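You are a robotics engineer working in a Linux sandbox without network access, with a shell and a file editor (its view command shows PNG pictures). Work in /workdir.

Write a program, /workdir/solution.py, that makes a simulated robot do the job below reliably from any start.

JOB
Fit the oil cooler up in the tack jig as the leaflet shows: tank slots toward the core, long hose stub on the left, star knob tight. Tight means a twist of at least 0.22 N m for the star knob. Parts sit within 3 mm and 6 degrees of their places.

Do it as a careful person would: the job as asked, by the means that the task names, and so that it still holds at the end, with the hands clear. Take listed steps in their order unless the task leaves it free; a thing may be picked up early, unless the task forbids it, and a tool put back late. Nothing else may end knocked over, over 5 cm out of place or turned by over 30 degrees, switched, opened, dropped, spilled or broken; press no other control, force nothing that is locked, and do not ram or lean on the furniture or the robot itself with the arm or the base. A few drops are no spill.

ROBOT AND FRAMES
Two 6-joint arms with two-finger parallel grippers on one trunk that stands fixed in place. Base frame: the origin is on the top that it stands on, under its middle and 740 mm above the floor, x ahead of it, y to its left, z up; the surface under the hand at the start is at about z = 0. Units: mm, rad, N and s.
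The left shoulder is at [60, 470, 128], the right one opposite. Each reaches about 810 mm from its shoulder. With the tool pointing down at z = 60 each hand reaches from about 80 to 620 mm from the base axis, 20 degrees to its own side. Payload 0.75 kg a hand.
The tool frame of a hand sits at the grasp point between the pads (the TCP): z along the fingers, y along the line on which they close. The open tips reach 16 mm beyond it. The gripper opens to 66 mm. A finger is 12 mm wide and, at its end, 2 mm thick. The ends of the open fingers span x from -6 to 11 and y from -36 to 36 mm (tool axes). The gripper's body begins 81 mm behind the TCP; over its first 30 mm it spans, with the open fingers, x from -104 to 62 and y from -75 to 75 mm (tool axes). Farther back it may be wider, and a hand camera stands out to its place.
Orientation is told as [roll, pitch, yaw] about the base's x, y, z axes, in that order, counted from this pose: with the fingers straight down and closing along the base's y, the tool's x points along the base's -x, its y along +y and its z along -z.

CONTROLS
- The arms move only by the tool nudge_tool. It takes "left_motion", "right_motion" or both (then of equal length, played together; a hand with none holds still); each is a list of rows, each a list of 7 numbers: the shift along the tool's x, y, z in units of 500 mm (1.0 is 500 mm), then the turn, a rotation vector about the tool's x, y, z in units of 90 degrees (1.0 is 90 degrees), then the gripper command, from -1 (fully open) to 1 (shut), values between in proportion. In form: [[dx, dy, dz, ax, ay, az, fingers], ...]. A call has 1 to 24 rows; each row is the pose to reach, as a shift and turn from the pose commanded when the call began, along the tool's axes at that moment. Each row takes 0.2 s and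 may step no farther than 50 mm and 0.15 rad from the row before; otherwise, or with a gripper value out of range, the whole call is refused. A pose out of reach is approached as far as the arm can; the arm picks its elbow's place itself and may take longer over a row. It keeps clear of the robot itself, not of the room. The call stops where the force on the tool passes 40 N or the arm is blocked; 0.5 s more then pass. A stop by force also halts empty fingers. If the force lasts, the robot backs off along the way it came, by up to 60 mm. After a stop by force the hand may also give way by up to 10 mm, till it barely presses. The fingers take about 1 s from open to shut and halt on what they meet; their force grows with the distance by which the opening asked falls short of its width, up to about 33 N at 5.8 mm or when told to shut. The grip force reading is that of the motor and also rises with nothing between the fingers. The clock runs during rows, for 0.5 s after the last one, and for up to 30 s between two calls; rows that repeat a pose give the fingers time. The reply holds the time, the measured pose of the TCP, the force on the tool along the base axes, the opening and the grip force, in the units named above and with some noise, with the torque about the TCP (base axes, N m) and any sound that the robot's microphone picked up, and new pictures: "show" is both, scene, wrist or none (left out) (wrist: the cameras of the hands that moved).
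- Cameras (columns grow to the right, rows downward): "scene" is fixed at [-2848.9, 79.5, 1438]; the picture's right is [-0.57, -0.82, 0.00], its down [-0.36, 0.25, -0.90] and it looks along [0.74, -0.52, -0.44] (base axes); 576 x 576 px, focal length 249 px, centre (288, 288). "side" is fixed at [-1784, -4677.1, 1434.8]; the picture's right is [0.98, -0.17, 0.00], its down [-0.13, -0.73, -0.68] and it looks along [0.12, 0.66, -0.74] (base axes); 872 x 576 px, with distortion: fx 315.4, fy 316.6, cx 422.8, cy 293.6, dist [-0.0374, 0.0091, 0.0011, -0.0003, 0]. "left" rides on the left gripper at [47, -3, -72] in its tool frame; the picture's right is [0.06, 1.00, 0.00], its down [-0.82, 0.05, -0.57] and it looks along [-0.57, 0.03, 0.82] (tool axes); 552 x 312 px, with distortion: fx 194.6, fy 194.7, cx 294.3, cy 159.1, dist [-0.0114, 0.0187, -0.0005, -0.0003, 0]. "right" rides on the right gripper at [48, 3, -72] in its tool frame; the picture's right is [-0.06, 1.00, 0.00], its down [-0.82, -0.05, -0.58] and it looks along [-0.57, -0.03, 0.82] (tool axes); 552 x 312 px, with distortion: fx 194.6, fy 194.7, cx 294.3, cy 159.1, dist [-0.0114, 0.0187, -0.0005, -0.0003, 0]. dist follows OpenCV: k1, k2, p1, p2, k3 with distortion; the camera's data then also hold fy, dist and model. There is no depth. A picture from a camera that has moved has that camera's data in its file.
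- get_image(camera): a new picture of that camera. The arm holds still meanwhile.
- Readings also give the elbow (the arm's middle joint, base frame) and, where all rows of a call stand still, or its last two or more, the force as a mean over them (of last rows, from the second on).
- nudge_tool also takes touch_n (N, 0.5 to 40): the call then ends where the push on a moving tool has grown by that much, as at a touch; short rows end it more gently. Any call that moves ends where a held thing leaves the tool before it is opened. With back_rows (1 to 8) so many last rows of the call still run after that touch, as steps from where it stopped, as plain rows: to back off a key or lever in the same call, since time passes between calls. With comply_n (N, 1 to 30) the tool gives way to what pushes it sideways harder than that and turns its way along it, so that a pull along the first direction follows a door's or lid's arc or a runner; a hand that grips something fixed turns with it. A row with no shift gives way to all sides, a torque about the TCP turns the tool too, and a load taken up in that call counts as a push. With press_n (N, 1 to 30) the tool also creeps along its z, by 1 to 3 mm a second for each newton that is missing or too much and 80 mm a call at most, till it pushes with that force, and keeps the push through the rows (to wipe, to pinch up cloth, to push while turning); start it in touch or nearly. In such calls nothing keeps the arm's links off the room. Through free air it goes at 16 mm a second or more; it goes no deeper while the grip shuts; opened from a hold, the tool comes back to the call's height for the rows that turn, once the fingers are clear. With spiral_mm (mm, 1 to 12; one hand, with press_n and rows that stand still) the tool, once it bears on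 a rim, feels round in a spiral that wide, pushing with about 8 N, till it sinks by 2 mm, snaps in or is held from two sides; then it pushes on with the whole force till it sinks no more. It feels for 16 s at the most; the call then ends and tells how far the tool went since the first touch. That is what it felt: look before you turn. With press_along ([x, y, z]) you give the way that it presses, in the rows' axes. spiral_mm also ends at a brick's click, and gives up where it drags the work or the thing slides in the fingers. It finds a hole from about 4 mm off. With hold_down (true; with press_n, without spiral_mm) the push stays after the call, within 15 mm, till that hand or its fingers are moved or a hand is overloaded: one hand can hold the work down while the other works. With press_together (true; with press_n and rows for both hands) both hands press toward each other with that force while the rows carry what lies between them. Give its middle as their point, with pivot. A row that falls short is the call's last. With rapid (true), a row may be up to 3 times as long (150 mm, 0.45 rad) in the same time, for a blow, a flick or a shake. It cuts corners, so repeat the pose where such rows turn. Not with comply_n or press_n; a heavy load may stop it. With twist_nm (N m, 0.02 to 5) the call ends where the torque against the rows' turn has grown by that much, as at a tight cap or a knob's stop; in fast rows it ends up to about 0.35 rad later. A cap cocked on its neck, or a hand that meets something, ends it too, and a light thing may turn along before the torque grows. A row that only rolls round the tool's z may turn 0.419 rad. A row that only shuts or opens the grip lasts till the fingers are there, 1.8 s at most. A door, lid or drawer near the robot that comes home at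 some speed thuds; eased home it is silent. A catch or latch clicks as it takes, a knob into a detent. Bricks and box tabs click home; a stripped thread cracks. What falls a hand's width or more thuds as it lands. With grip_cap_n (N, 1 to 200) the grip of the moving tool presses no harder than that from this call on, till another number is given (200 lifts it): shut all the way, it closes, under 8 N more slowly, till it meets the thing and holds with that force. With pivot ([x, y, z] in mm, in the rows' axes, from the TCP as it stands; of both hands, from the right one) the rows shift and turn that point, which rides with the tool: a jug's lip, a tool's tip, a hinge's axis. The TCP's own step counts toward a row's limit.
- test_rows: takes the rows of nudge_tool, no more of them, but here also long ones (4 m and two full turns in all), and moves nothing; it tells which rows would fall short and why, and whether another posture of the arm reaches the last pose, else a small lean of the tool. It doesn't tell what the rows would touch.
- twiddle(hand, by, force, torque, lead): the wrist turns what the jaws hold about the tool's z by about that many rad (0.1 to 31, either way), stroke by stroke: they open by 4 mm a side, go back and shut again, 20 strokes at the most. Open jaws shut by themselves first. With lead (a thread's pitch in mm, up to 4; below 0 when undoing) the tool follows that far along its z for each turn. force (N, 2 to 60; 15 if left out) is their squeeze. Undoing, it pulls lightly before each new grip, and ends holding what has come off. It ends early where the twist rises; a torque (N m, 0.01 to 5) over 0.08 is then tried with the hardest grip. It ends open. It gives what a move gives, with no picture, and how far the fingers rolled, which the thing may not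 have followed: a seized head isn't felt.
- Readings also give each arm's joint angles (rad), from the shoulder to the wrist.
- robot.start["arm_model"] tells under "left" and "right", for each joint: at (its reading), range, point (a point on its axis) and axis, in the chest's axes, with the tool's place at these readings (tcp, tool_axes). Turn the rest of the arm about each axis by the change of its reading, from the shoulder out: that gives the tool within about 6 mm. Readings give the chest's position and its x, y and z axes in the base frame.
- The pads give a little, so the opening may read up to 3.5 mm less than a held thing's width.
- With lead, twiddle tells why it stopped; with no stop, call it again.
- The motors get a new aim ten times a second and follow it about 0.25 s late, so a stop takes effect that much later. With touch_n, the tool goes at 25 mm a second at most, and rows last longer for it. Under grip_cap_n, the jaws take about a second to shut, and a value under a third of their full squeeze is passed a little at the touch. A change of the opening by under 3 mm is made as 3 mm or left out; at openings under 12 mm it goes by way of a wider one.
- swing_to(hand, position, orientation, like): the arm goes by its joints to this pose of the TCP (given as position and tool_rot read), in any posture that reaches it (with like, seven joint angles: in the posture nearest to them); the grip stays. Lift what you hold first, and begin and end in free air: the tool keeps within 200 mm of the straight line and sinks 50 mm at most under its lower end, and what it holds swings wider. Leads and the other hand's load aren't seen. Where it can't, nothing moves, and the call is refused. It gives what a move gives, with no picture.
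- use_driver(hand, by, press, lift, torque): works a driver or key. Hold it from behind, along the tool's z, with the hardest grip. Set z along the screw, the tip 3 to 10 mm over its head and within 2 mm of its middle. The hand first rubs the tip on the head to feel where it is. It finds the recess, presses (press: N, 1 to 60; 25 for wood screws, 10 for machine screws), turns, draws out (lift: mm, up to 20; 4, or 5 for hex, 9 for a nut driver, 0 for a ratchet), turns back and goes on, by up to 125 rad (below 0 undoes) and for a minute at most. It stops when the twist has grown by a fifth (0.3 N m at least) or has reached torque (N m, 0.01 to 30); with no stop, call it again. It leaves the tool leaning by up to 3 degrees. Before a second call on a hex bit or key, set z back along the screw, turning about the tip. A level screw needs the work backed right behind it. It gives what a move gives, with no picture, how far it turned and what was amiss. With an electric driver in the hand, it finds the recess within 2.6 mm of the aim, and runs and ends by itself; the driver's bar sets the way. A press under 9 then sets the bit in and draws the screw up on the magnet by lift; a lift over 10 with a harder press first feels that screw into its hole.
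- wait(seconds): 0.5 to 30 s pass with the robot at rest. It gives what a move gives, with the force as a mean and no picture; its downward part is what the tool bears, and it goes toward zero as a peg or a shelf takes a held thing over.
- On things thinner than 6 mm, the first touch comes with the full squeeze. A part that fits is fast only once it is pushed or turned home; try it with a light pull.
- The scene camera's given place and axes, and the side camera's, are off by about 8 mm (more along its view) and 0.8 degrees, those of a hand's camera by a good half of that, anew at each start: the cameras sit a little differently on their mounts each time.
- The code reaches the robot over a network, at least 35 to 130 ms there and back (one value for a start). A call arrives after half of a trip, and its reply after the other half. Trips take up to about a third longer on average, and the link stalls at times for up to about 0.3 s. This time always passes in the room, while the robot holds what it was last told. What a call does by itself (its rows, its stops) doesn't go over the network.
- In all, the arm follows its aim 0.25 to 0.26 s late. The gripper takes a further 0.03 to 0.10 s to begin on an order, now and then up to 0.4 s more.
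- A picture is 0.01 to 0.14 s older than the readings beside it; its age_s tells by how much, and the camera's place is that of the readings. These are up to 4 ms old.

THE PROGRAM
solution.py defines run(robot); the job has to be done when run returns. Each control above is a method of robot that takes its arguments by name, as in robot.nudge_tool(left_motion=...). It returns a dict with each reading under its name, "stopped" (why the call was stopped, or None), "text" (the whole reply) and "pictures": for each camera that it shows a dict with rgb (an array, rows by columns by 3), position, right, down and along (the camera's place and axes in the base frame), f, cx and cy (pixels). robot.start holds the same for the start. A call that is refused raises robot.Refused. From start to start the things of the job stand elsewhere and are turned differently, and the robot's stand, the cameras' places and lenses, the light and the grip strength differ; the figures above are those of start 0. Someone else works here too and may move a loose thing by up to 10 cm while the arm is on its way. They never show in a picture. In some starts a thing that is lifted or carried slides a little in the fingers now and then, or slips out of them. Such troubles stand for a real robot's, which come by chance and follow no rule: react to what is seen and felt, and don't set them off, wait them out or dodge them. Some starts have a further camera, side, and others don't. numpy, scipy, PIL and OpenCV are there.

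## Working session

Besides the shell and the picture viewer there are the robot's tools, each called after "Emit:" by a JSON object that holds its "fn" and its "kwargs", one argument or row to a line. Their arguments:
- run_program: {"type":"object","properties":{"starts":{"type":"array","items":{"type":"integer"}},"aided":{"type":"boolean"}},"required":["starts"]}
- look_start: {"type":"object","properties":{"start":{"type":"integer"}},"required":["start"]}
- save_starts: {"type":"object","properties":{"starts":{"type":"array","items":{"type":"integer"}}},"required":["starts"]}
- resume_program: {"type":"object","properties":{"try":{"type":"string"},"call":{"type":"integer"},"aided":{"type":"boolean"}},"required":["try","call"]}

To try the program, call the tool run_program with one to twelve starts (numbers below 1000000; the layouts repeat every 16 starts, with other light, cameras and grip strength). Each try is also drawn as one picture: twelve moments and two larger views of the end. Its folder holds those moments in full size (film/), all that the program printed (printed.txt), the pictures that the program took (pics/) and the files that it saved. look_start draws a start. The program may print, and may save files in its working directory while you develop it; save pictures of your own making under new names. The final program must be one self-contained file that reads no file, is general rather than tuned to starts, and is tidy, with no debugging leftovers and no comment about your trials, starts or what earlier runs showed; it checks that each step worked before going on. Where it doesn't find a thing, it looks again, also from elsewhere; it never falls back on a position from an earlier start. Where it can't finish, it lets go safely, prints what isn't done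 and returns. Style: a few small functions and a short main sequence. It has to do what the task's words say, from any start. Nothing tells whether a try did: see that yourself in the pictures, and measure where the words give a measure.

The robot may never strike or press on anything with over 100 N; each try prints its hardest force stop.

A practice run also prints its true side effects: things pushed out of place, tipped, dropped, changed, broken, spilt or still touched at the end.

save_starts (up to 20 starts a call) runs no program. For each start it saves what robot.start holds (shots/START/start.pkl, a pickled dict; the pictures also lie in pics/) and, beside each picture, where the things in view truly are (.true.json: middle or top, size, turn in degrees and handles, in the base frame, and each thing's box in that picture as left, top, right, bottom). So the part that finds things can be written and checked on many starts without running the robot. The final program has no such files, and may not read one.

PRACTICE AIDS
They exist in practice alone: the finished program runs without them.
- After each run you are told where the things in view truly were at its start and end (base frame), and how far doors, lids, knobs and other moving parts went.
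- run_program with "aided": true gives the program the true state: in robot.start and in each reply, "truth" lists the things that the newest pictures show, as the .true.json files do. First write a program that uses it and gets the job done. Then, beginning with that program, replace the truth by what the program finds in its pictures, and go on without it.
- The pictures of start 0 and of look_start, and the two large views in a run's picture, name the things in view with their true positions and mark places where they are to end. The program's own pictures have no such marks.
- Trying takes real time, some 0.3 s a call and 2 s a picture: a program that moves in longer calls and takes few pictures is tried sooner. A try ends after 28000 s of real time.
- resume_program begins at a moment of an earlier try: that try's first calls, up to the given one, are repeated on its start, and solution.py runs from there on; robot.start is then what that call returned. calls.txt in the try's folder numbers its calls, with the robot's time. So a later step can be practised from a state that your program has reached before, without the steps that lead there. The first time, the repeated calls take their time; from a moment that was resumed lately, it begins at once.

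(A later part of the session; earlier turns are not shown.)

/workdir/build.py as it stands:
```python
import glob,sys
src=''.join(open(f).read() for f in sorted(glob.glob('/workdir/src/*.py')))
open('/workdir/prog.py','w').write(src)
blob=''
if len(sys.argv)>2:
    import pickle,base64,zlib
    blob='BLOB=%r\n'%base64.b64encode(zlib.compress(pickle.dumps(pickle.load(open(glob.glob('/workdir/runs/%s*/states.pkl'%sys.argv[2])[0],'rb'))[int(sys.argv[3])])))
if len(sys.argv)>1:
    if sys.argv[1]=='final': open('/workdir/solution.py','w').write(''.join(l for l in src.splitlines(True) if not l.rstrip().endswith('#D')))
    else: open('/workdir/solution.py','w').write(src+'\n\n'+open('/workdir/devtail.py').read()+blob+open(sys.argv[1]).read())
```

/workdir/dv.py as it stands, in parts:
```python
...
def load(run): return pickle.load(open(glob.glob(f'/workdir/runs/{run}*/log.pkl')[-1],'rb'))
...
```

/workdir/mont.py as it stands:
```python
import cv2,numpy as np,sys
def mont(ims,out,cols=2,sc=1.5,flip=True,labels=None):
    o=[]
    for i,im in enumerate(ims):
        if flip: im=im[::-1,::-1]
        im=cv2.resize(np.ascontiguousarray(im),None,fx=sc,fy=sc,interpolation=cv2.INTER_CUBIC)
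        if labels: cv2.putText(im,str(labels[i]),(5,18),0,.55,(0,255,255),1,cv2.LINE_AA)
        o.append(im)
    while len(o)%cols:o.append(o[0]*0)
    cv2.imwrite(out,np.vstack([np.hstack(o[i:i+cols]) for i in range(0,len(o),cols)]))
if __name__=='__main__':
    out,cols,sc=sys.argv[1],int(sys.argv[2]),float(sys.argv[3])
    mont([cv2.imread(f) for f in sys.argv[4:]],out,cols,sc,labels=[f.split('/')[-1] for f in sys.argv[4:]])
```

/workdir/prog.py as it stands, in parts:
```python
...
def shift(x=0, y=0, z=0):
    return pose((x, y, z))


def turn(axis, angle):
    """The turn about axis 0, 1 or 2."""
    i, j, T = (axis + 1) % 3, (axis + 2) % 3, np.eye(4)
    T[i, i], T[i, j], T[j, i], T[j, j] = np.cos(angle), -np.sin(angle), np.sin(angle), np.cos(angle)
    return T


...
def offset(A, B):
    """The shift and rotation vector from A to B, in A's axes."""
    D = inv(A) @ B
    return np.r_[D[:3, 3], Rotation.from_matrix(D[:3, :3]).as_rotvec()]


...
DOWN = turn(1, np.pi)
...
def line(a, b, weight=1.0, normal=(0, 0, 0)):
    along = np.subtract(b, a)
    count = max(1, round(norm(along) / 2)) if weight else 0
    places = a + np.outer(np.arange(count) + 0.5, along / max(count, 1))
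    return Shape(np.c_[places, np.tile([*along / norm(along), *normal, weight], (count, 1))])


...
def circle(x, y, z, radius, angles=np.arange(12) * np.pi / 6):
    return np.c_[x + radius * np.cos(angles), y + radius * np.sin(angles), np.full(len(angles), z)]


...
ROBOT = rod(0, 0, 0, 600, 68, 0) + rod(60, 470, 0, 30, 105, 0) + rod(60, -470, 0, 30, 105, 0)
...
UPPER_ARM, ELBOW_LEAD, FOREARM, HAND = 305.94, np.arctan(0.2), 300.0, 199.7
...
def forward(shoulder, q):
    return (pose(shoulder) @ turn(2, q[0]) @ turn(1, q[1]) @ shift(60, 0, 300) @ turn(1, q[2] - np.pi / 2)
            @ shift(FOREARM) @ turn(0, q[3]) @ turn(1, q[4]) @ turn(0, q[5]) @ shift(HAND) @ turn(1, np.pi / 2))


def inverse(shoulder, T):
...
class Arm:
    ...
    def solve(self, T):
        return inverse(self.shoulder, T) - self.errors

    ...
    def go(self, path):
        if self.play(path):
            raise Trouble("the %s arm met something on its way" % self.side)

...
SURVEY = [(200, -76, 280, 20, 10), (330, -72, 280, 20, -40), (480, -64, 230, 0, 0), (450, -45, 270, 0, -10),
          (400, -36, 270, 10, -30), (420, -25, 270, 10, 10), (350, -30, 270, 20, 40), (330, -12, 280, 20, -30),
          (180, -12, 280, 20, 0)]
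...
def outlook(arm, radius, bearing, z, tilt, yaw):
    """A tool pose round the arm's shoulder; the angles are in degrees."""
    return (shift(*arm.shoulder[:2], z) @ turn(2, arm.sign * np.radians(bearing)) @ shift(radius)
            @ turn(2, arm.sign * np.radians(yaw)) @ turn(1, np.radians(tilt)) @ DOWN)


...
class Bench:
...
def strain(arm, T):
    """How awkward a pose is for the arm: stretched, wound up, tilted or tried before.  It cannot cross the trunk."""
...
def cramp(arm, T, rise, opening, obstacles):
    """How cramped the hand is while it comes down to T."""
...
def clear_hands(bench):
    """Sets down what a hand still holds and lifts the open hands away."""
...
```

```bash
cd /workdir; echo == 25; tail -48 runs/038_start25/notes.txt | cut -c1-260 | head -24; echo == 30; awk '/DROPPED/{f=1} f' runs/038_start30/notes.txt | grep -v -e route -e found| head -36 | cut -c1-200; echo == 20;  awk '/DROPPED/{f=1} f' runs/038_start20/notes.txt | grep -e DROP -e TROUB -e close -e place -e 'spot' -e 'PLAN' -e width -e 'down err'| cut -c1-170 | awk '/lid True/{f=1} /PLAN long/{f=0} /knob True/{f=1} f'
```

```text
== 25
#209 FINAL tank q 0.73 [ 0.1 -1.2 -0.7  0.1 -0.   0. ] 1.19 ('slotted tank', [199.0, 199.0, 54.0], 90.0)
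#209 PLAN tank right 22.52 tilt 0 [197.88   3.55  16.  ]
#211   route (12, np.int64(95), False)
#212 spot tank right q 0.76 158 moved [ 0.3 -0.1  0.1 -0.  -0.2 -0.1] at [361.64 -77.67  -1.33] ('slotted tank', [361.0, -80.0, 38.0], -153.0)
#212   err [-0.3  1.2  0.3 -0.  -0.2 -0.5] trim [  1.   3. -10.  -6.  11.   7.]
#214   down err [-0.1  2.5  0.1 -0.3 -0.   0. ]
#216   width 39.10 40 [ 0.8  2.   0.1 -0.1  0.3  0. ]
#217   route (12, np.int64(170), False)
#218   held q 0.71 0.71 163 [-0.2  0.  -0.5  0.  -0.   0.1] w 39.10 scene q 0.68 597 [-2.1  0.4  0.1  0.3  0.2  0.1] EST tank [-0.2  0.2  0.2]
#220   held q 0.75 0.75 163 [-0.1  0.   0.1  0.   0.1  0.1] w 39.10 scene q 0.70 579 [-2.1  0.2 -0.3  0.3  0.2  0.1] EST tank [ 0.  -0.   0.2]
#220 align tank [ 1.1 -0.   1.2 -0.  -0.2  0.1] trim [ -0.   6. -17.   3.  13.  -0.]
#222   held q 0.74 0.74 163 [ 0.   0.  -0.  -0.   0.1  0.1] w 39.10 scene q 0.71 582 [-2.1  0.2 -0.1  0.3  0.2  0.1] EST tank [-0.2 -0.2  0.5]
#222 align tank [-0.2  0.7  0.5 -0.  -0.1  0. ] trim [  1.   5. -13.   3.  11.   1.]
#225   held q 0.68 0.68 163 [-0.1  0.   0.1 -0.   0.4  0. ] w 39.10 scene q 0.69 514 [-1.9  0.  -0.5  0.3  0.1  0.1] EST tank [-0.5 -0.2  0.3]
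#225 SEATED tank [-0.3 -0.3  0.3 -0.1 -0.3  0.2] 0.43 ('slotted tank', [198.0, 1.0, 54.0], -90.0)
#229 FINAL tank q 0.78 [ 0.2 -0.3 -0.3 -0.1 -0.2 -0. ] 0.32 ('slotted tank', [198.0, 1.0, 54.0], -90.0)
#231    [231 nudge_tool] None ["right hand out of reach, approached as far as the arm can: row 3 (row 3: the arm would meet the robot's body; short by 3.0 mm and 0.0 rad)"]
#231 TROUBLE the right arm does not reach far enough
#232    [232 nudge_tool] None ["right hand out of reach, approached as far as the arm can: row 1 (row 1: the arm would meet the robot's body; short by 25.0 mm and 0.0 rad)"]
#232 TROUBLE the right arm does not reach far enough
#233    [233 nudge_tool] None ["right hand out of reach, approached as far as the arm can: row 1 (row 1: the arm would meet the robot's body; short by 27.0 mm and 0.0 rad)"]
#233 TROUBLE the right arm does not reach far enough
#234    [234 nudge_tool] None ["right hand out of reach, approached as far as the arm can: row 1 (row 1: the arm would meet the robot's body; short by 27.0 mm and 0.0 rad)"]
#234 TROUBLE the right arm does not reach far enough
== 30
#222 DROPPED lid True [([249.0, 149.0, 92.0], 0), ([366.0, -59.0, 13.0], 163)]
#222 TROUBLE dropped on purpose
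#260 follow [np.float64(0.3501919040441199), np.float64(0.35006508962371935)] [ 0.3  0.1 -0.  -0.   0.  -0.2]
#260 strays [366. -64.]
#268   place [366. -64.] 3 ('tank lid', [366.0, -59.0, 13.0], 145.0)
#268    close lid 0 109 [0.58 0.51 0.59] [369.45 -55.52  -0.36] lean 14
#268    close lid 106 181 [0.34 0.51 0.44] [369.2  -57.78   2.94] lean 10
#268 TROUBLE the lid had fallen over
#305 follow [np.float64(0.342125633226978), np.float64(0.342383750904913)] [ 0.1 -0.2 -0.  -0.  -0.   0.3]
#305 strays [368. -66.]
#313   place [368. -66.] 3 ('tank lid', [366.0, -59.0, 13.0], 145.0)
#313    close lid 0 111 [0.55 0.58 0.58] [369.73 -55.44  -0.31] lean 14
#313    close lid 106 164 [0.41 0.51 0.3 ] [370.07 -58.12   2.45] lean 8
#313 TROUBLE the lid had fallen over
#350 follow [np.float64(0.3590454326806757), np.float64(0.3585972414241549)] [-0.4 -0.  -0.  -0.   0.  -0.1]
#350 strays [366. -66.]
#358   place [366. -66.] 3 ('tank lid', [366.0, -59.0, 13.0], 145.0)
#358    close lid 0 98 [0.54 0.52 0.55] [369.79 -55.25  -0.73] lean 14
#358    close lid 106 155 [0.4  0.5  0.29] [370.01 -58.11   2.41] lean 7
#358 TROUBLE the lid had fallen over
#395 follow [np.float64(0.36095110034523226), np.float64(0.361071796633407)] [-0.   0.   0.   0.   0.   0.1]
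#395 strays [366. -66.]
#403   place [366. -66.] 3 ('tank lid', [366.0, -59.0, 13.0], 145.0)
#403    close lid 0 101 [0.56 0.53 0.54] [369.7  -55.46  -0.65] lean 13
#403    close lid 106 178 [0.33 0.49 0.45] [368.64 -57.26   3.59] lean 9
#403 TROUBLE the lid had fallen over
#440 follow [np.float64(0.35441627104499124), np.float64(0.35457120348879767)] [ 0.4  0.  -0.  -0.  -0.   0. ]
#440 strays [366. -66.]
#448   place [366. -66.] 3 ('tank lid', [366.0, -59.0, 13.0], 145.0)
#448    close lid 0 100 [0.57 0.53 0.53] [369.9  -55.17  -0.41] lean 14
#448    close lid 106 141 [0.4  0.44 0.29] [370.06 -58.12   2.44] lean 8
#448 TROUBLE the lid had fallen over
#485 follow [np.float64(0.34513882766157716), np.float64(0.34512305019994644)] [-0.2  0.1 -0.  -0.   0.  -0.1]
#485 strays [366. -66.]
#493   place [366. -66.] 3 ('tank lid', [366.0, -59.0, 13.0], 145.0)
#493    close lid 0 91 [0.52 0.53 0.5 ] [369.58 -55.88  -0.53] lean 13
== 20
#189 DROPPED lid True [([249.0, 150.0, 92.0], 0), ([355.0, -23.0, 12.0], 29)]
#189 TROUBLE dropped on purpose
#235   place [358. -24.] 3 ('tank lid', [355.0, -23.0, 12.0], -17.0)
#235    close lid 0 32 [0.28 0.28 0.36] [351.76 -24.     2.43] lean 8
#235    close lid 106 68 [0.38 0.15 0.22] [358.36 -20.7   -0.57] lean 7
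#235 PLAN stand lid 106 right 50.48 tilt 0 [ 421.9  -109.82    0.01]
#238 spot lid right q 0.17 314 moved [-1.3  0.7  2.  -0.1 -0.  -0.2] at [357.58 -19.74   1.61] ('tank lid', [355.0, -23.0, 12.0], -17.0)
#238 TROUBLE the lid is not where it was seen
#284   place [358. -26.] 3 ('tank lid', [355.0, -23.0, 12.0], -17.0)
#284    close lid 0 77 [0.35 0.42 0.63] [351.15 -23.62   4.32] lean 18
#284    close lid 106 60 [0.34 0.19 0.19] [358.69 -19.76  -0.96] lean 6
#284 PLAN lid right 51.70 tilt 0 [246.53 -50.56  86.01]
#287 spot lid right q 0.38 111 moved [-0.  -0.7  0.6  0.  -0.2 -0.3] at [351.54 -23.04   4.88] ('tank lid', [355.0, -23.0, 12.0], -17.0)
#289   down err [ 1.1  0.2  0.1  0.3 -0.1 -0.3]
#291   width 39.30 40 [ 1.1 -0.2  1.2  0.3 -0.  -0.3]
#505 DROPPED star knob True []
#505 TROUBLE dropped on purpose
#550   place [370. -72.] 3 ('star knob', [372.0, -72.0, 14.0], -80.0)
#550    close star knob 0 33 [0.3  0.34 0.33] [370.42 -73.39   1.14] lean 0
#550    close star knob 59 17 [0.2  0.23 0.19] [373.37 -74.33  -1.54] lean 5
#550    close star knob 90 18 [0.29 0.19 0.18] [366.3  -75.17   1.54] lean 3
#550    close star knob 100 94 [0.46 0.43 0.49] [370.58 -73.73   0.82] lean 1
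#550 PLAN stand star knob 100 right 29.48 tilt -44 [387.23 -69.83  20.78]
#553 spot star knob right q 0.48 149 moved [-0.7 -0.1 -3.3  0.1  0.   2.7] at [370.02 -73.25  -3.29] ('star knob', [372.0, -72.0, 14.0], -80.0)
#555 spot star knob right q 0.49 152 moved [-0.2  0.1 -0.8  0.1 -0.  -0.1] at [369.97 -73.02  -4.09] ('star knob', [372.0, -72.0, 14.0], -80.0)
#559   down err [ 2.7  0.5 -2.7 -0.3  0.5  0.3]
#561   width 40.50 41 [ 4.3  0.1 -3.6  0.   0.8  0.4]
#561 TROUBLE the fingers did not close round the star knob
#608   place [370. -72.] 3 
#608    close star knob 0 36 [0.32 0.36 0.34] [370.19 -73.73   0.98] lean 1
#608    close star knob 59 15 [0.19 0.24 0.18] [370.82 -72.95  -1.5 ] lean 3
#608    close star knob 90 16 [0.26 0.18 0.2 ] [366.92 -76.7   -2.17] lean 4
#608    close star knob 100 91 [0.47 0.41 0.48] [370.34 -73.76   0.67] lean 1
#608 PLAN stand star knob 100 right 39.42 tilt -44 [386.95 -69.95  20.79]
#611 spot star knob right q 0.51 150 moved [-0.4 -0.3 -2.6  0.  -0.1  3. ] at [369.85 -73.6   -2.65] 
#613 spot star knob right q 0.50 151 moved [-1.3  0.1 -2.3  0.   0.2 -3.1] at [368.97 -72.58  -4.95] 
#615 spot star knob right q 0.51 151 moved [ 0.2 -0.1 -0.1  0.   0.2  0.1] at [369.02 -72.79  -5.06] 
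#619   down err [ 3.8 -0.  -3.  -0.1  0.8  0. ]
#619 TROUBLE the fingers do not get down beside the star knob
#664   place [370. -72.] 3 
#664    close star knob 0 35 [0.32 0.34 0.35] [370.13 -73.72   1.1 ] lean 1
#664    close star knob 59 16 [0.2  0.21 0.2 ] [372.87 -74.61  -1.27] lean 4
#664    close star knob 90 13 [0.25 0.15 0.16] [366.34 -76.53  -2.45] lean 3
#664    close star knob 100 90 [0.46 0.44 0.47] [370.08 -73.66   0.62] lean 1
#664 PLAN stand star knob 100 right 70.10 tilt -44 [387.15 -69.83  20.8 ]
#667 spot star knob right q 0.50 150 moved [-0.3 -0.3 -2.8  0.  -0.1  3.1] at [369.7  -73.62  -2.75] 
#669 spot star knob right q 0.51 152 moved [-1.2  0.2 -2.   0.   0.2 -3.3] at [369.06 -72.6   -4.79] 
#671 spot star knob right q 0.52 151 moved [ 0.1 -0.1 -0.4  0.   0.2  0.2] at [369.08 -72.71  -5.18] 
#675   down err [ 3.6  0.6 -3.1 -0.2  0.7  0.2]
#675 TROUBLE the fingers do not get down beside the star knob
#720   place [370. -72.] 3 
#720    close star knob 0 38 [0.32 0.37 0.37] [369.79 -73.5    1.18] lean 0
#720    close star knob 59 13 [0.19 0.21 0.18] [369.88 -72.51   0.65] lean 2
#720    close star knob 90 15 [0.26 0.17 0.19] [366.57 -76.6   -2.  ] lean 4
#720    close star knob 100 92 [0.45 0.47 0.46] [370.04 -73.92   0.5 ] lean 1
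#720 PLAN stand star knob 100 right 120.13 tilt -44 [387.11 -70.01  20.81]
#723 spot star knob right q 0.52 150 moved [-0.5 -0.  -2.6  0.  -0.1  3.4] at [369.67 -73.53  -2.6 ] 
#725 spot star knob right q 0.52 150 moved [-0.2  0.2 -1.4  0.  -0.  -0.5] at [369.69 -73.19  -3.99] 
#729   down err [ 3.4 -0.5 -2.  -0.   0.7 -0.1]
#731   width 40.50 41 [ 4.2 -2.3 -1.8  0.4  1.  -0.3]
#739 TROUBLE the star knob had fallen over
#785   place [402. -80.] 3 ('star knob', [404.0, -84.0, 15.0], 6.0)
#785    close star knob 0 10 [0.21 0.15 0.16] [400.4  -83.34  -3.15] lean 1
#785    close star knob 59 78 [0.41 0.49 0.47] [402.37 -84.63   1.37] lean 1
#785    close star knob 90 15 [0.19 0.13 0.28] [404.1  -78.09  -0.21] lean 3
#785    close star knob 100 12 [0.16 0.18 0.16] [400.39 -84.17   0.1 ] lean 3
#785 PLAN stand star knob 59 right 42.75 tilt 0 [ 387.15 -109.93    0.09]
#788 spot star knob right q 0.39 131 moved [-0.5  0.4 -0.5 -0.   0.1  1.4] at [402.39 -85.29  -0.5 ] ('star knob', [404.0, -84.0, 15.0], 6.0)
#791   down err [ 0.9  0.  -1.2 -0.1  0.2  0.5]
#793   width 40.50 41 [ 0.9 -1.2 -2.1  0.3  0.1  0.5]
#801 PLAN stand star knob 59 right inf tilt -44 [421.89 -69.7    5.59]
#804 spot star knob right q 0.47 132 moved [ 3.6 -1.7 -0.7  0.   0.3  0.7] at [ 384.95 -112.28   -0.62] ('star knob', [388.0, -109.0, 15.0], 140.0)
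#806 spot star knob right q 0.50 135 moved [-0.3  0.2 -0.7  0.   0.3 -0.4] at [ 385.16 -112.     -1.37] ('star knob', [388.0, -109.0, 15.0], 140.0)
#809   down err [ 0.4 -1.5  0.1 -0.1  0.   0. ]
#811   width 40.50 41 [ 1.  -1.8  0.2 -0.   0.1  0.1]
#819 TROUBLE the star knob had fallen over
#864   place [416. -76.] 3 ('star knob', [414.0, -77.0, 14.0], -104.0)
#864    close star knob 0 87 [0.51 0.57 0.53] [412.65 -78.3    1.22] lean 1
#864    close star knob 59 15 [0.13 0.29 0.14] [419.39 -69.16   1.38] lean 4
#864    close star knob 90 14 [0.26 0.11 0.2 ] [422.13 -81.85   0.87] lean 4
#864    close star knob 100 8 [0.12 0.15 0.13] [417.23 -68.63  -0.98] lean 5
#864 PLAN star knob right 47.81 tilt 0 [152.1  -71.64   0.04]
#866 spot star knob right q 0.47 102 moved [-0.8  0.2  0.6  0.  -0.   0.7] at [411.82 -78.36   0.65] ('star knob', [414.0, -77.0, 14.0], -104.0)
#868 spot star knob right q 0.46 102 moved [ 0.5 -0.   0.5 -0.  -0.  -0.7] at [412.31 -78.23   1.19] ('star knob', [414.0, -77.0, 14.0], -104.0)
#870   down err [-1.  -1.2  0.1 -0.  -0.1 -0.3]
#872   width 36.50 38 [-1.6 -1.1  0.  -0.1 -0.4 -0.3]
#880 PLAN star knob left 16.64 tilt 0 [288.14  49.44 115.55]
#885 spot star knob left q 0.48 102 moved [ 1.   0.4 -0.3  0.   0.1  1. ] at [151.9  -69.84  -0.25] ('star knob', [154.0, -68.0, 14.0], -74.0)
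#887 spot star knob left q 0.48 102 moved [ 0.1 -0.1  0.1 -0.   0.1 -0.3] at [152.08 -69.84  -0.18] ('star knob', [154.0, -68.0, 14.0], -74.0)
#889 spot star knob left q 0.51 102 moved [-0.1  0.  -0.  -0.   0.1  0.3] at [152.01 -69.85  -0.19] ('star knob', [154.0, -68.0, 14.0], -74.0)
#892   down err [ 0.8 -0.   1.8  0.1  0.1 -0.1]
#894   width 36.50 38 [ 1.  -0.3 -0.1  0.2  0.2 -0. ]
#908 spot star knob left q 0.54 102 moved [-1.7 -0.2  0.1 -0.   0.  -0.2] at [287.42  50.72 114.76] ('star knob', [290.0, 50.0, 129.0], -30.0)
#910   down err [-0.1 -0.1 -0.   0.2 -0.1  0.1]
#912   width 36.70 38 [-1.1 -0.4 -0.1  0.2 -0.3  0. ]
```

```bash
cd /workdir && export OMP_NUM_THREADS=1 OPENBLAS_NUM_THREADS=1 && for r in 024 025 026 027 028; do echo "== $r"; grep -A24 -E '^def (drag|shove)' runs/${r}_start19/solution.py 2>/dev/null | head -26 | grep -E 'def |"""|press|sink'; grep -A8 DRAG runs/${r}_start19/notes.txt | grep -E 'DRAG|down err|found|TROUB|spot' | head -8 | cut -c1-180; done; python3 - <<'E'
from dv import *
log=load('038_start25')
for i in range(226,234):
    n,k,o=log[i]
    print(i,n,{a:len(b) for a,b in k.items()},o.get('right_position'),o.get('right_tool_rot'),o.get('right_joint angles'),o.get('right_elbow'),o.get('left_position'))
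E
```

```text
== 024
def drag_clear(bench, part):
    """Presses the fingertips on a low part and draws it over the table to where there is more room."""
        arm.sink(shift(z=30) @ T, 37, 3)
def align(bench, arm, target):
    """Moves the held part to the target, looking after each move.  Returns the hand's pose for that."""
#39 DRAG left [50.  0.  0.] [353.16  58.4   26.39] [-0.26  0.   -0.97]
#47 TROUBLE there was no room to take the strap
#85 found strap 0.52 [354.  58.]
#85 found star knob 0.47 [ 204. -170.]
#85 DRAG left [50.  0.  0.] [353.53  57.79  26.39] [-0.26  0.   -0.97]
#93 TROUBLE there was no room to take the strap
#131 found strap 0.51 [354.  58.]
#131 found star knob 0.44 [ 202. -172.]
== 025
== 026
#39 DRAG left [45.  0.  0.] [353.37  58.28  26.39] [-0.26  0.   -0.97]
#43 DRAG left [45.  0.  0.] [353.37  58.28  26.39] [-0.26  0.   -0.97]
#48 DRAG left [45.  0.  0.] [353.37  58.28  26.39] [-0.26  0.   -0.97]
#53 DRAG left [45.  0.  0.] [353.37  58.28  26.39] [-0.26  0.   -0.97]
#58 TROUBLE there was no room to take the strap
#96 found strap 0.50 [354.  58.]
#96 found star knob 0.46 [ 204. -170.]
#96 DRAG left [45.  0.  0.] [352.63  57.81  26.39] [-0.26 -0.   -0.97]
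== 027
def shove(bench, part):
    """Pushes a low part with the shut fingertips, from one of its sides, toward where there is more room."""
        arm.sink(shift(z=40) @ path[0], 40, 4)
def align(bench, arm, target):
    """Moves the held part to the target, looking after each move.  Returns the hand's pose for that."""
#39 DRAG left [25.  0.  0.] [353.31 117.32  18.89] [-0.26  0.   -0.97]
#45 TROUBLE there was no room to take the strap
#85 found strap 0.50 [354.  58.]
#85 found star knob 0.46 [ 204. -170.]
#85 DRAG left [25.  0.  0.] [352.63 117.67  18.89] [-0.26  0.   -0.97]
#91 TROUBLE there was no room to take the strap
#131 found strap 0.50 [354.  58.]
#131 found star knob 0.45 [ 204. -170.]
== 028
def shove(bench, part):
    """Pushes a low part with the shut fingertips, from one of its sides, toward where there is more room."""
        arm.sink(above, 41, 4)
def align(bench, arm, target):
    """Moves the held part to the target, looking after each move.  Returns the hand's pose for that."""
#39 DRAG left [25.  0.  0.] [353.35 117.3   18.89] [-0.26  0.   -0.97]
#47   down err [ 1.7 -1.5  1.7  0.2  0.2 -0.3]
#49 TROUBLE there was no room to take the strap
#89 found strap 0.64 [362.  18.]
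#89 found star knob 0.46 [ 204. -170.]
#89 DRAG left [25.  0.  0.] [371.29  75.1   18.89] [-0.26  0.04 -0.97]
#97   down err [ 1.  -0.8  2.2  0.1  0.  -0.3]
#99 TROUBLE there was no room to take the strap
226 nudge_tool {'right_motion': 1} [199.4, -0.0, 92.2] [0.017, 0.009, 1.606] [1.278, 0.518, 0.0, 1.276, 0.012, 1.361, -0.332] [117.8, -278.2, 359.0] [227.8, 423.0, 287.7]
227 nudge_tool {'right_motion': 5} [199.2, -0.8, 93.1] [0.018, 0.014, 1.605] [1.278, 0.518, 0.0, 1.274, 0.012, 1.368, -0.332] [117.8, -278.2, 359.0] [227.8, 423.0, 287.8]
228 nudge_tool {'right_motion': 5} [199.4, -1.6, 124.2] [0.026, 0.035, 1.606] [1.278, 0.515, 0.0, 1.178, 0.012, 1.492, -0.332] [118.2, -279.0, 359.9] [227.8, 423.0, 287.8]
229 get_image {'camera': 5} None None None None None
230 nudge_tool {'right_motion': 24} [156.5, -306.7, 57.8] [-0.01, 0.721, -2.969] [1.805, -0.398, 0.0, 2.793, -0.892, 1.012, -0.918] [74.0, -530.0, 428.0] [227.8, 423.0, 288.0]
231 nudge_tool {'right_motion': 6} [157.5, -311.0, 52.3] [0.019, 0.721, -2.939] [1.803, -0.382, 0.0, 2.808, -0.902, 1.0, -0.915] [73.1, -525.1, 429.0] [227.8, 423.0, 288.0]
232 nudge_tool {'right_motion': 24} [157.5, -311.8, 53.0] [0.026, 0.721, -2.93] [1.805, -0.389, 0.0, 2.808, -0.897, 1.005, -0.927] [73.9, -527.0, 427.8] [227.8, 423.0, 288.1]
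233 nudge_tool {'right_motion': 24} [158.3, -313.5, 55.1] [0.035, 0.721, -2.925] [1.805, -0.401, 0.0, 2.808, -0.888, 1.018, -0.944] [75.0, -531.0, 426.9] [227.8, 423.0, 288.1]
```

```bash
cd /workdir && ls runs/038_start25/film | head -20; python3 - <<'E'
import cv2,glob
f=sorted(glob.glob('runs/038_start25/film/*'))[-1];im=cv2.imread(f);print(f,im.shape);cv2.imwrite('tmp/m.png',im)
E
grep -l "robot's body" runs/*/notes.txt; grep -h "out of reach" runs/0[123]*/notes.txt | sed 's/.*(row/(row/' | cut -c1-60 | sed 's/[0-9.]\+/N/g' | sort | uniq -c
```

```text
00_0s.png
01_19s.png
02_39s.png
03_93s.png
04_113s.png
05_141s.png
06_173s.png
07_207s.png
08_246s.png
09_354s.png
10_417s.png
11_487s.png
runs/038_start25/film/11_487s.png (400, 640, 3)
runs/036_start24/notes.txt
runs/036_start44/notes.txt
runs/037_start21/notes.txt
runs/038_start25/notes.txt
      4 (row N: joint N at its end (N is at the shoulder); short by 
     10 (row N: joint N, N at its end (N is at the shoulder); short 
      1 (row N: the arm would meet the other arm; short by N mm a
      1 (row N: the arm would meet the other arm; short by N mm an
     16 (row N: the arm would meet the robot's body; short by N m
      3 (row N: the arm would meet the robot's body; short by N mm
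```

View /workdir/runs/038_start25/film.png

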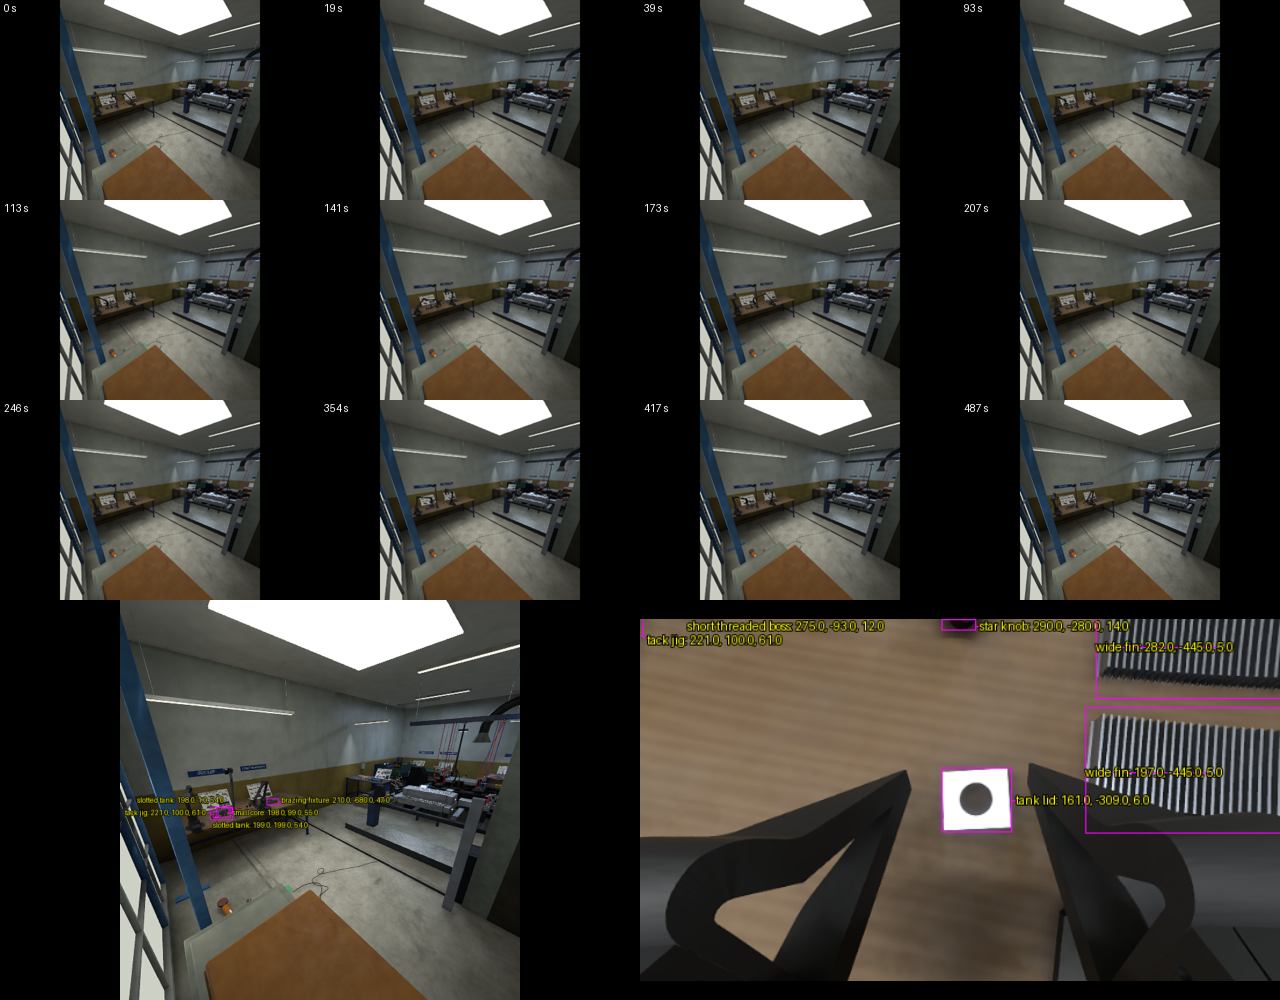

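```bash
cd /workdir && cat > x_body.py <<'E'
@dev
def run(robot):
    b=Bench(robot);clear_hands(b);rng=np.random.default_rng(1);out=[]
    for arm in b.arms: arm.go([arm.solve(outlook(arm,*SURVEY[-1]))+arm.trim]*3)
    while len(out)<700:
        arm=b.arms[len(out)%2];tilt=rng.choice([0,15,28,44,44,52,60]);az=rng.uniform(-np.pi,np.pi)
        T=shift(rng.uniform(20,220),arm.sign*rng.uniform(-60,420),rng.choice([20,40,60,120,200]))@turn(2,az)@turn(1,np.radians(tilt))@turn(2,np.pi*rng.integers(2))@DOWN
        if strain(arm,T)==np.inf or cramp(arm,T,10,50,ROBOT)==np.inf: continue
        q0=inverse(arm.shoulder,arm.aim);q1=arm.solve(shift(z=60)@T);P=[forward(arm.shoulder,q) for q in np.linspace(q0,q1,6)[1:]]+[T]
        rows=[[*offset(arm.aim,p)/np.repeat([500,np.pi/2],3),-1] for p in P]
        try: r=robot.r.test_rows(**{arm.side+'_motion':np.round(rows,6).tolist()})['text']
        except robot.Refused as e: r='REFUSED '+str(e)
        out.append((arm.side,T,r))
    pickle.dump(out,open('body.pkl','wb'));print(*[o[2][:300] for o in out[:6]],sep='\n')
E
python3 build.py x_body.py
```

```text
(no output)
```

Emit:
{"fn": "run_program", "kwargs": {
  "starts": [25],
  "aided": true
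}}

```text
start 25: the program ran to its end; ended at 62 s after 704 calls; force stops 0; side effects: none; picture: runs/039_start25/film.png
truly, at the start (base frame, mm): small core middle [511.0, 368.0, 43.0], turned 76.0 degrees; hold-down strap middle [327.0, -168.0, 5.0], turned -68.0 degrees; foot plate middle [367.0, 208.0, 8.0], turned 16.0 degrees; slotted tank middle [340.0, 425.0, 38.0], turned -22.0 degrees; tank lid middle [363.0, 21.0, 6.0], turned -52.0 degrees; foot plate middle [482.0, -29.0, 8.0], turned -59.0 degrees; slotted tank middle [361.0, -80.0, 38.0], turned -153.0 degrees; short threaded boss middle [275.0, -93.0, 12.0], turned 94.0 degrees; star knob middle [290.0, -280.0, 14.0], turned 149.0 degrees; tack jig middle [221.0, 100.0, 61.0], turned -90.0 degrees; leaflet middle [675.0, 78.0, 133.0], turned -89.0 degrees
truly, at the end (base frame, mm): small core middle [511.0, 368.0, 43.0], turned 76.0 degrees; foot plate middle [367.0, 208.0, 8.0], turned 16.0 degrees; slotted tank middle [340.0, 425.0, 38.0], turned -22.0 degrees; tank lid middle [363.0, 21.0, 6.0], turned -52.0 degrees; foot plate middle [482.0, -29.0, 8.0], turned -59.0 degrees; slotted tank middle [361.0, -80.0, 38.0], turned -153.0 degrees; tank lid middle [161.0, -309.0, 6.0], turned 11.0 degrees; short threaded boss middle [275.0, -93.0, 12.0], turned 94.0 degrees; wide fin middle [197.0, -445.0, 5.0], turned -90.0 degrees; wide fin middle [282.0, -445.0, 5.0], turned -90.0 degrees; narrow fin middle [357.0, -445.0, 5.0], turned -90.0 degrees; long bar middle [410.0, -445.0, 5.0], turned -90.0 degrees; short bar middle [305.0, -635.0, 5.0], turned 0.0 degrees; long bar middle [455.0, -445.0, 5.0], turned -90.0 degrees; brazing fixture middle [210.0,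 -680.0, 47.0], turned -90.0 degrees; graphite block middle [373.0, -680.0, 5.0], turned -90.0 degrees
left hand would fall short: row 5, 6 (row 5: joint 6 at its end (1 is at the shoulder); short by 10.0 mm and 0.681 rad; another posture of the arm reaches the last pose)
every row is in reach
every row is in reach
right hand would fall short: row 5, 6 (row 5: joint 6 at its end (1 is at the shoulder); short by 5.0 mm and 0.349 rad; another posture of the arm reaches the last pose)
every row is in reach
every row is in reach
t 8.7 calls 5 cpu 10
```

```bash
cd /workdir && export OMP_NUM_THREADS=1 && python3 - <<'E'
from dv import *
import re,collections
D=pickle.load(open('runs/039_start25/body.pkl','rb'))
C=collections.Counter(re.sub(r'[\d.]+','N',r.split('(')[1][:50]) if '(' in r else r for s,T,r in D);print(C.most_common(9))
im=np.full((700,1400,3),255,np.uint8)
for s,T,r in D:
    if 'joint' in r or 'other arm' in r: continue
    sg=1 if s=='left' else -1;w=T[:3,3]-HAND*T[:3,2];bad='body' in r
    col=(0,0,255) if bad else (0,160,0)
    p=lambda v:(int(100+v[1]*sg*1.2),int(450-v[0]*1.2))
    cv2.circle(im,p(w),4 if bad else 2,col,-1)
    if bad: cv2.line(im,p(w),p(T[:3,3]),col,1)
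    q=inverse(np.array([60,470*sg,128.]),T)
    cv2.circle(im,(int(800+w[0]*1.5+150),int(680-w[2]*1.5)),4 if bad else 2,col,-1)
    if bad: print(s,(w*(1,sg,1)).round(),(T[:3,3]*(1,sg,1)).round(),q.round(1),r.split('row')[1][:12],r.split('short by')[-1][:22])
cv2.circle(im,(100,450),82,(0,0,0),1);cv2.circle(im,(100+564,450-72),60,(0,0,0),1)
cv2.imwrite('tmp/m.png',im)
E
```

```text
[('every row is in reach', 528), ("row N: the arm would meet the robot's body; short ", 89), ('row N: joint N at its end ', 82), ('row N: joint N, N at its end ', 1)]
right [109. 399. 196.] [191. 353.  20.] [ 1.  -0.6  3.  -0.5  0.4  0.9]  6 (  27.0 mm and 0.0 rad; 
right [-27. 380. 296.] [ 60. 414. 120.] [ 2.3 -0.7  2.6 -0.2  1.7  2.7]  6 (  60.0 mm and 0.0 rad; 
right [-19. 421. 264.] [119. 406. 120.] [ 2.6 -0.9  2.8 -0.5  1.8 -0.6]  4, 5, 6 (  4.0 mm and 0.087 rad;
left [192. 326. 264.] [ 62. 374. 120.] [-0.8 -0.4  2.5 -0.3  1.7 -0.4]  6 (  10.0 mm and 0.0 rad; 
right [ 91. 394. 320.] [ 91. 394. 120.] [ 1.2 -1.   2.6 -0.   1.5  2.2]  6 (  15.0 mm and 0.0 rad; 
right [  7. 277. 213.] [ 51. 303.  20.] [ 1.8 -0.2  2.6 -0.2  0.9 -0.6]  6 (  18.0 mm and 0.0 rad; 
right [107. 385. 196.] [ 71. 298.  20.] [ 1.1 -0.6  2.9  0.7  0.6 -1.5]  6 (  41.0 mm and 0.0 rad; 
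right [250. 502. 220.] [121. 387. 120.] [-0.2 -0.3  2.6  0.5  1.7  0.4]  6 (  53.0 mm and 0.0 rad; 
right [287. 481. 164.] [193. 379.  20.] [-0.   0.1  2.6  0.6  1.2 -2.8]  6 (  48.0 mm and 0.0 rad; 
right [-31. 307. 236.] [ 62. 305.  60.] [ 2.1 -0.3  2.6 -0.5  1.2  2.3]  6 (  9.0 mm and 0.0 rad; n
left [ 68. 294. 213.] [107. 327.  20.] [-1.5 -0.3  2.7  0.3  0.9  0.7]  6 (  44.0 mm and 0.0 rad; 
right [179. 549. 183.] [150. 394.  60.] [-0.6 -0.3  2.8  0.6  1.4  0.4]  5, 6 (  17.0 mm and 0.192 rad
right [238. 475. 183.] [110. 384.  60.] [-0.  -0.2  2.7  0.5  1.4  0.3]  5, 6 (  9.0 mm and 0.052 rad;
right [ 71. 428. 264.] [ 42. 293. 120.] [ 1.3 -1.2  2.9  0.4  0.8  2.5]  6 (  25.0 mm and 0.0 rad; 
right [ 67. 291. 204.] [171. 383.  60.] [ 1.5 -0.2  2.7 -0.6  1.3 -0.5]  6 (  39.0 mm and 0.0 rad; 
left [141. 513. 204.] [ 88. 385.  60.] [ 0.5 -0.6  2.9 -0.5  1.5 -0.5]  4, 5, 6 (  31.0 mm and 0.209 rad
right [111. 232. 140.] [186. 388.  40.] [ 1.4  0.2  2.5 -0.6  1.4  2.9]  6 (  60.0 mm and 0.0 rad; 
right [213. 361. 264.] [ 84. 412. 120.] [ 0.6 -0.4  2.6  0.2  1.7  0.2]  6 (  54.0 mm and 0.0 rad; 
right [249. 466. 196.] [185. 397.  20.] [ 0.  -0.2  2.7  0.4  1.  -2.6]  5, 6 (  18.0 mm and 0.175 rad
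right [207. 390. 243.] [ 53. 359. 120.] [ 0.5 -0.4  2.7  0.5  1.7  0.5]  6 (  29.0 mm and 0.0 rad; 
left [167. 502. 184.] [166. 364.  40.] [ 0.3 -0.4  2.9 -0.8  1.1 -0.7]  6 (  53.0 mm and 0.0 rad; 
left [ 19. 353. 204.] [157. 355.  60.] [-1.9 -0.5  2.9  0.8  1.2 -2.4]  6 (  47.0 mm and 0.0 rad; 
right [220. 448. 264.] [ 88. 406. 120.] [ 0.1 -0.5  2.6  0.3  1.7  0.4]  5, 6 (  19.0 mm and 0.07 rad;
right [125. 494. 264.] [127. 355. 120.] [-0.3 -1.   2.8  0.7  1.6  1.2]  6 (  42.0 mm and 0.0 rad; 
right [179. 377. 240.] [179. 377.  40.] [ 0.7 -0.5  2.7  0.   0.9 -2.5]  6 (  24.0 mm and 0.0 rad; 
right [-20. 235. 204.] [ 46. 357.  60.] [ 1.9 -0.   2.5 -0.1  1.5 -0.1]  6 (  43.0 mm and 0.0 rad; 
right [106. 381. 253.] [ 80. 336.  60.] [ 1.1 -0.8  2.8  0.3  1.  -1.1]  6 (  37.0 mm and 0.0 rad; 
right [198. 376. 184.] [ 67. 329.  40.] [ 0.6 -0.2  2.8  0.7  1.2  0.5]  6 (  60.0 mm and 0.0 rad; 
left [158. 354. 204.] [ 22. 329.  60.] [-0.9 -0.3  2.8 -0.7  1.2  2.5]  6 (  46.0 mm and 0.0 rad; 
right [-60. 258. 163.] [ 86. 316.  40.] [ 2.1  0.1  2.5 -0.5  1.4  2.8]  6 (  11.0 mm and 0.0 rad; 
right [ 68. 215. 184.] [ 56. 353.  40.] [1.5 0.1 2.4 0.  1.4 0. ]  6 (  60.0 mm and 0.0 rad; 
right [120. 227. 164.] [ 28. 331.  20.] [ 1.3  0.1  2.5  0.3  1.3 -2.9]  5, 6 (  26.0 mm and 2.234 rad
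right [186. 393. 240.] [186. 393.  40.] [ 0.5 -0.5  2.7 -0.   0.9  2.7]  6 (  10.0 mm and 0.0 rad; 
right [142. 396. 184.] [ 34. 308.  40.] [ 0.7 -0.4  2.9  0.9  1.  -2.4]  6 (  45.0 mm and 0.0 rad; 
left [186. 461. 184.] [141. 330.  40.] [-0.1 -0.3  2.9 -0.9  1.1  2.5]  6 (  39.0 mm and 0.0 rad; 
right [133. 399. 196.] [102. 311.  20.] [ 0.8 -0.5  2.9  0.8  0.7  1.4]  6 (  47.0 mm and 0.0 rad; 
right [197. 477. 183.] [ 63. 394.  60.] [-0.  -0.3  2.8  0.4  1.4  0.3]  4, 5, 6 (  12.0 mm and 0.052 rad
right [103. 368. 260.] [103. 368.  60.] [ 1.2 -0.8  2.8  0.   1.1 -1.5]  6 (  47.0 mm and 0.0 rad; 
left [168. 404. 196.] [161. 310.  20.] [-0.6 -0.4  2.9 -0.8  0.6 -1.4]  6 (  28.0 mm and 0.0 rad; 
left [125. 385. 260.] [125. 385.  60.] [-0.9 -0.8  2.8 -0.   1.1  0.3]  6 (  48.0 mm and 0.0 rad; 
right [ 24. 231. 220.] [ 85. 392. 120.] [ 1.7 -0.1  2.5 -0.2  1.8 -0.2]  6 (  5.0 mm and 0.0 rad; n
left [ 26. 371. 313.] [ 56. 414. 120.] [-1.9 -0.9  2.6  0.1  1.6 -2.9]  6 (  21.0 mm and 0.0 rad; 
left [223. 376. 233.] [175. 355.  40.] [-0.5 -0.3  2.6 -0.2  1.  -0.8]  6 (  27.0 mm and 0.0 rad; 
right [128. 338. 196.] [151. 247.  20.] [ 1.1 -0.3  2.8  0.5  0.2  2.4]  6 (  29.0 mm and 0.0 rad; 
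right [239. 449. 164.] [193. 318.  20.] [ 0.1 -0.1  2.7  1.   1.  -2.6]  6 (  24.0 mm and 0.0 rad; 
left [106. 378. 260.] [106. 378.  60.] [-1.1 -0.8  2.8 -0.   1.2  0.7]  6 (  46.0 mm and 0.0 rad; 
right [ 93. 432. 236.] [184. 409.  60.] [ 0.9 -1.1  2.9 -0.3  0.9 -2.4]  5, 6 (  3.0 mm and 0.541 rad;
right [162. 519. 264.] [135. 382. 120.] [-0.4 -0.7  2.7  0.6  1.6 -2.3]  6 (  51.0 mm and 0.0 rad; 
left [ 85. 269. 216.] [133. 350.  40.] [-1.4 -0.2  2.6  0.3  1.2 -2.7]  6 (  57.0 mm and 0.0 rad; 
left [ 74. 427. 236.] [152. 375.  60.] [-1.3 -1.1  3.   0.4  1.  -0.8]  6 (  24.0 mm and 0.0 rad; 
right [180. 446. 204.] [117. 322.  60.] [ 0.2 -0.5  2.9  0.8  1.2 -2.3]  6 (  20.0 mm and 0.0 rad; 
left [315. 446. 140.] [159. 371.  40.] [-0.1  0.2  2.5 -0.5  1.5  2.9]  6 (  59.0 mm and 0.0 rad; 
right [234. 279. 183.] [144. 407.  60.] [ 0.8  0.1  2.4 -0.1  1.5 -0.1]  6 (  39.0 mm and 0.0 rad; 
right [ 73. 322. 163.] [216. 388.  40.] [ 1.5 -0.1  2.8 -1.   1.1 -0.5]  6 (  43.0 mm and 0.0 rad; 
right [-70. 318. 184.] [ 64. 285.  40.] [ 2.3 -0.1  2.6 -0.8  1.1 -0.6]  5, 6 (  17.0 mm and 1.606 rad
left [307. 383. 183.] [151. 364.  60.] [-0.3  0.1  2.4 -0.4  1.5  2.9]  6 (  41.0 mm and 0.0 rad; 
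right [ 16. 210. 184.] [ 48. 345.  40.] [ 1.7  0.1  2.4 -0.   1.4 -0. ]  6 (  59.0 mm and 0.0 rad; 
right [305. 343. 184.] [169. 371.  40.] [0.5 0.1 2.4 0.2 1.4 0.2]  6 (  52.0 mm and 0.0 rad; 
left [268. 427. 163.] [134. 345.  40.] [-0.2  0.   2.6 -0.6  1.3 -0.3]  6 (  54.0 mm and 0.0 rad; 
right [186. 372. 243.] [ 32. 408. 120.] [ 0.7 -0.5  2.7  0.3  1.8  0.4]  5, 6 (  43.0 mm and 0.122 rad
right [-52. 229. 160.] [ 62. 359.  60.] [ 2.   0.2  2.4 -0.2  1.6 -0.1]  6 (  41.0 mm and 0.0 rad; 
right [ 81. 388. 313.] [ 30. 395. 120.] [ 1.3 -1.   2.7  0.2  1.6 -2. ]  6 (  20.0 mm and 0.0 rad; 
left [100. 324. 260.] [100. 324.  60.] [-1.3 -0.5  2.7 -0.   1.   1.6]  6 (  10.0 mm and 0.0 rad; 
right [124. 364. 253.] [ 78. 339.  60.] [ 1.  -0.7  2.8  0.3  1.1 -1.8]  6 (  48.0 mm and 0.0 rad; 
right [141. 248. 184.] [169. 384.  40.] [ 1.2  0.   2.5 -0.4  1.3  2.8]  6 (  61.0 mm and 0.035 rad
left [139. 261. 143.] [192. 410.  20.] [-1.2  0.1  2.6  0.6  1.2 -2.9]  5, 6 (  15.0 mm and 0.192 rad
right [-19. 390. 313.] [ 25. 416. 120.] [ 2.3 -0.8  2.6 -0.1  1.6 -0.2]  6 (  19.0 mm and 0.0 rad; 
right [136. 487. 296.] [103. 399. 120.] [-0.2 -1.   2.7  0.4  1.7  1. ]  5, 6 (  12.0 mm and 0.105 rad
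left [203. 261. 183.] [193. 418.  60.] [-1.   0.1  2.5  0.4  1.5 -2.8]  6 (  41.0 mm and 0.0 rad; 
left [ -5. 313. 204.] [133. 323.  60.] [-2.  -0.3  2.7  0.7  1.2  0.7]  6 (  19.0 mm and 0.0 rad; 
right [ 96. 365. 196.] [ 59. 279.  20.] [ 1.2 -0.5  2.9  0.8  0.5  1.7]  6 (  42.0 mm and 0.0 rad; 
left [233. 393. 160.] [ 73. 326.  60.] [-0.4 -0.   2.7 -0.7  1.4 -0.3]  6 (  38.0 mm and 0.0 rad; 
right [-52. 353. 204.] [ 77. 303.  60.] [ 2.3 -0.3  2.7 -0.8  1.2  2.4]  6 (  20.0 mm and 0.0 rad; 
right [236. 525. 204.] [152. 414.  60.] [-0.3 -0.2  2.7  0.4  1.4  0.4]  6 (  46.0 mm and 0.0 rad; 
left [171. 413. 253.] [121. 399.  60.] [-0.5 -0.7  2.7 -0.2  1.3  2.5]  5, 6 (  6.0 mm and 0.07 rad; 
right [188. 333. 233.] [183. 384.  40.] [ 0.8 -0.3  2.6 -0.2  1.1  2.6]  6 (  32.0 mm and 0.0 rad; 
right [202. 246. 164.] [175. 382.  20.] [ 1.   0.1  2.4 -0.3  1.3 -0.2]  5, 6 (  10.0 mm and 0.07 rad;
left [130. 482. 296.] [ 73. 408. 120.] [ 0.2 -1.   2.7 -0.3  1.8  2.4]  5, 6 (  31.0 mm and 0.349 rad
right [ 83. 328. 164.] [214. 372.  20.] [ 1.4 -0.2  2.8 -1.   0.9 -0.6]  6 (  53.0 mm and 0.0 rad; 
right [205. 364. 253.] [157. 345.  60.] [ 0.6 -0.4  2.6  0.2  1.1  0.9]  6 (  16.0 mm and 0.0 rad; 
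right [-22. 391. 204.] [ 98. 323.  60.] [ 2.4 -0.5  2.9 -0.8  1.2  2.3]  6 (  52.0 mm and 0.0 rad; 
left [135. 399. 164.] [ 65. 280.  20.] [-0.8 -0.3  3.  -1.3  0.8  2.5]  6 (  49.0 mm and 0.0 rad; 
right [195. 279. 164.] [194. 418.  20.] [ 1.   0.1  2.5 -0.4  1.2 -0.3]  5, 6 (  17.0 mm and 0.157 rad
left [287. 464. 204.] [163. 403.  60.] [-0.  -0.1  2.5 -0.3  1.4  2.8]  6 (  42.0 mm and 0.0 rad; 
right [278. 517. 184.] [202. 401.  40.] [-0.2 -0.   2.6  0.5  1.3 -2.7]  6 (  34.0 mm and 0.0 rad; 
right [127. 382. 204.] [ 66. 258.  60.] [ 0.9 -0.5  2.9  1.1  0.8  1.2]  6 (  28.0 mm and 0.0 rad; 
left [-64. 205. 163.] [ 25. 335.  40.] [-2.   0.2  2.3  0.1  1.5  0.1]  6 (  55.0 mm and 0.0 rad; 
left [ 86. 344. 253.] [ 34. 349.  60.] [-1.4 -0.6  2.7 -0.3  1.1 -1.1]  6 (  49.0 mm and 0.0 rad; 
right [ 86. 277. 184.] [194. 363.  40.] [ 1.4 -0.1  2.7 -0.7  1.2  2.6]  6 (  30.0 mm and 0.0 rad; 
```

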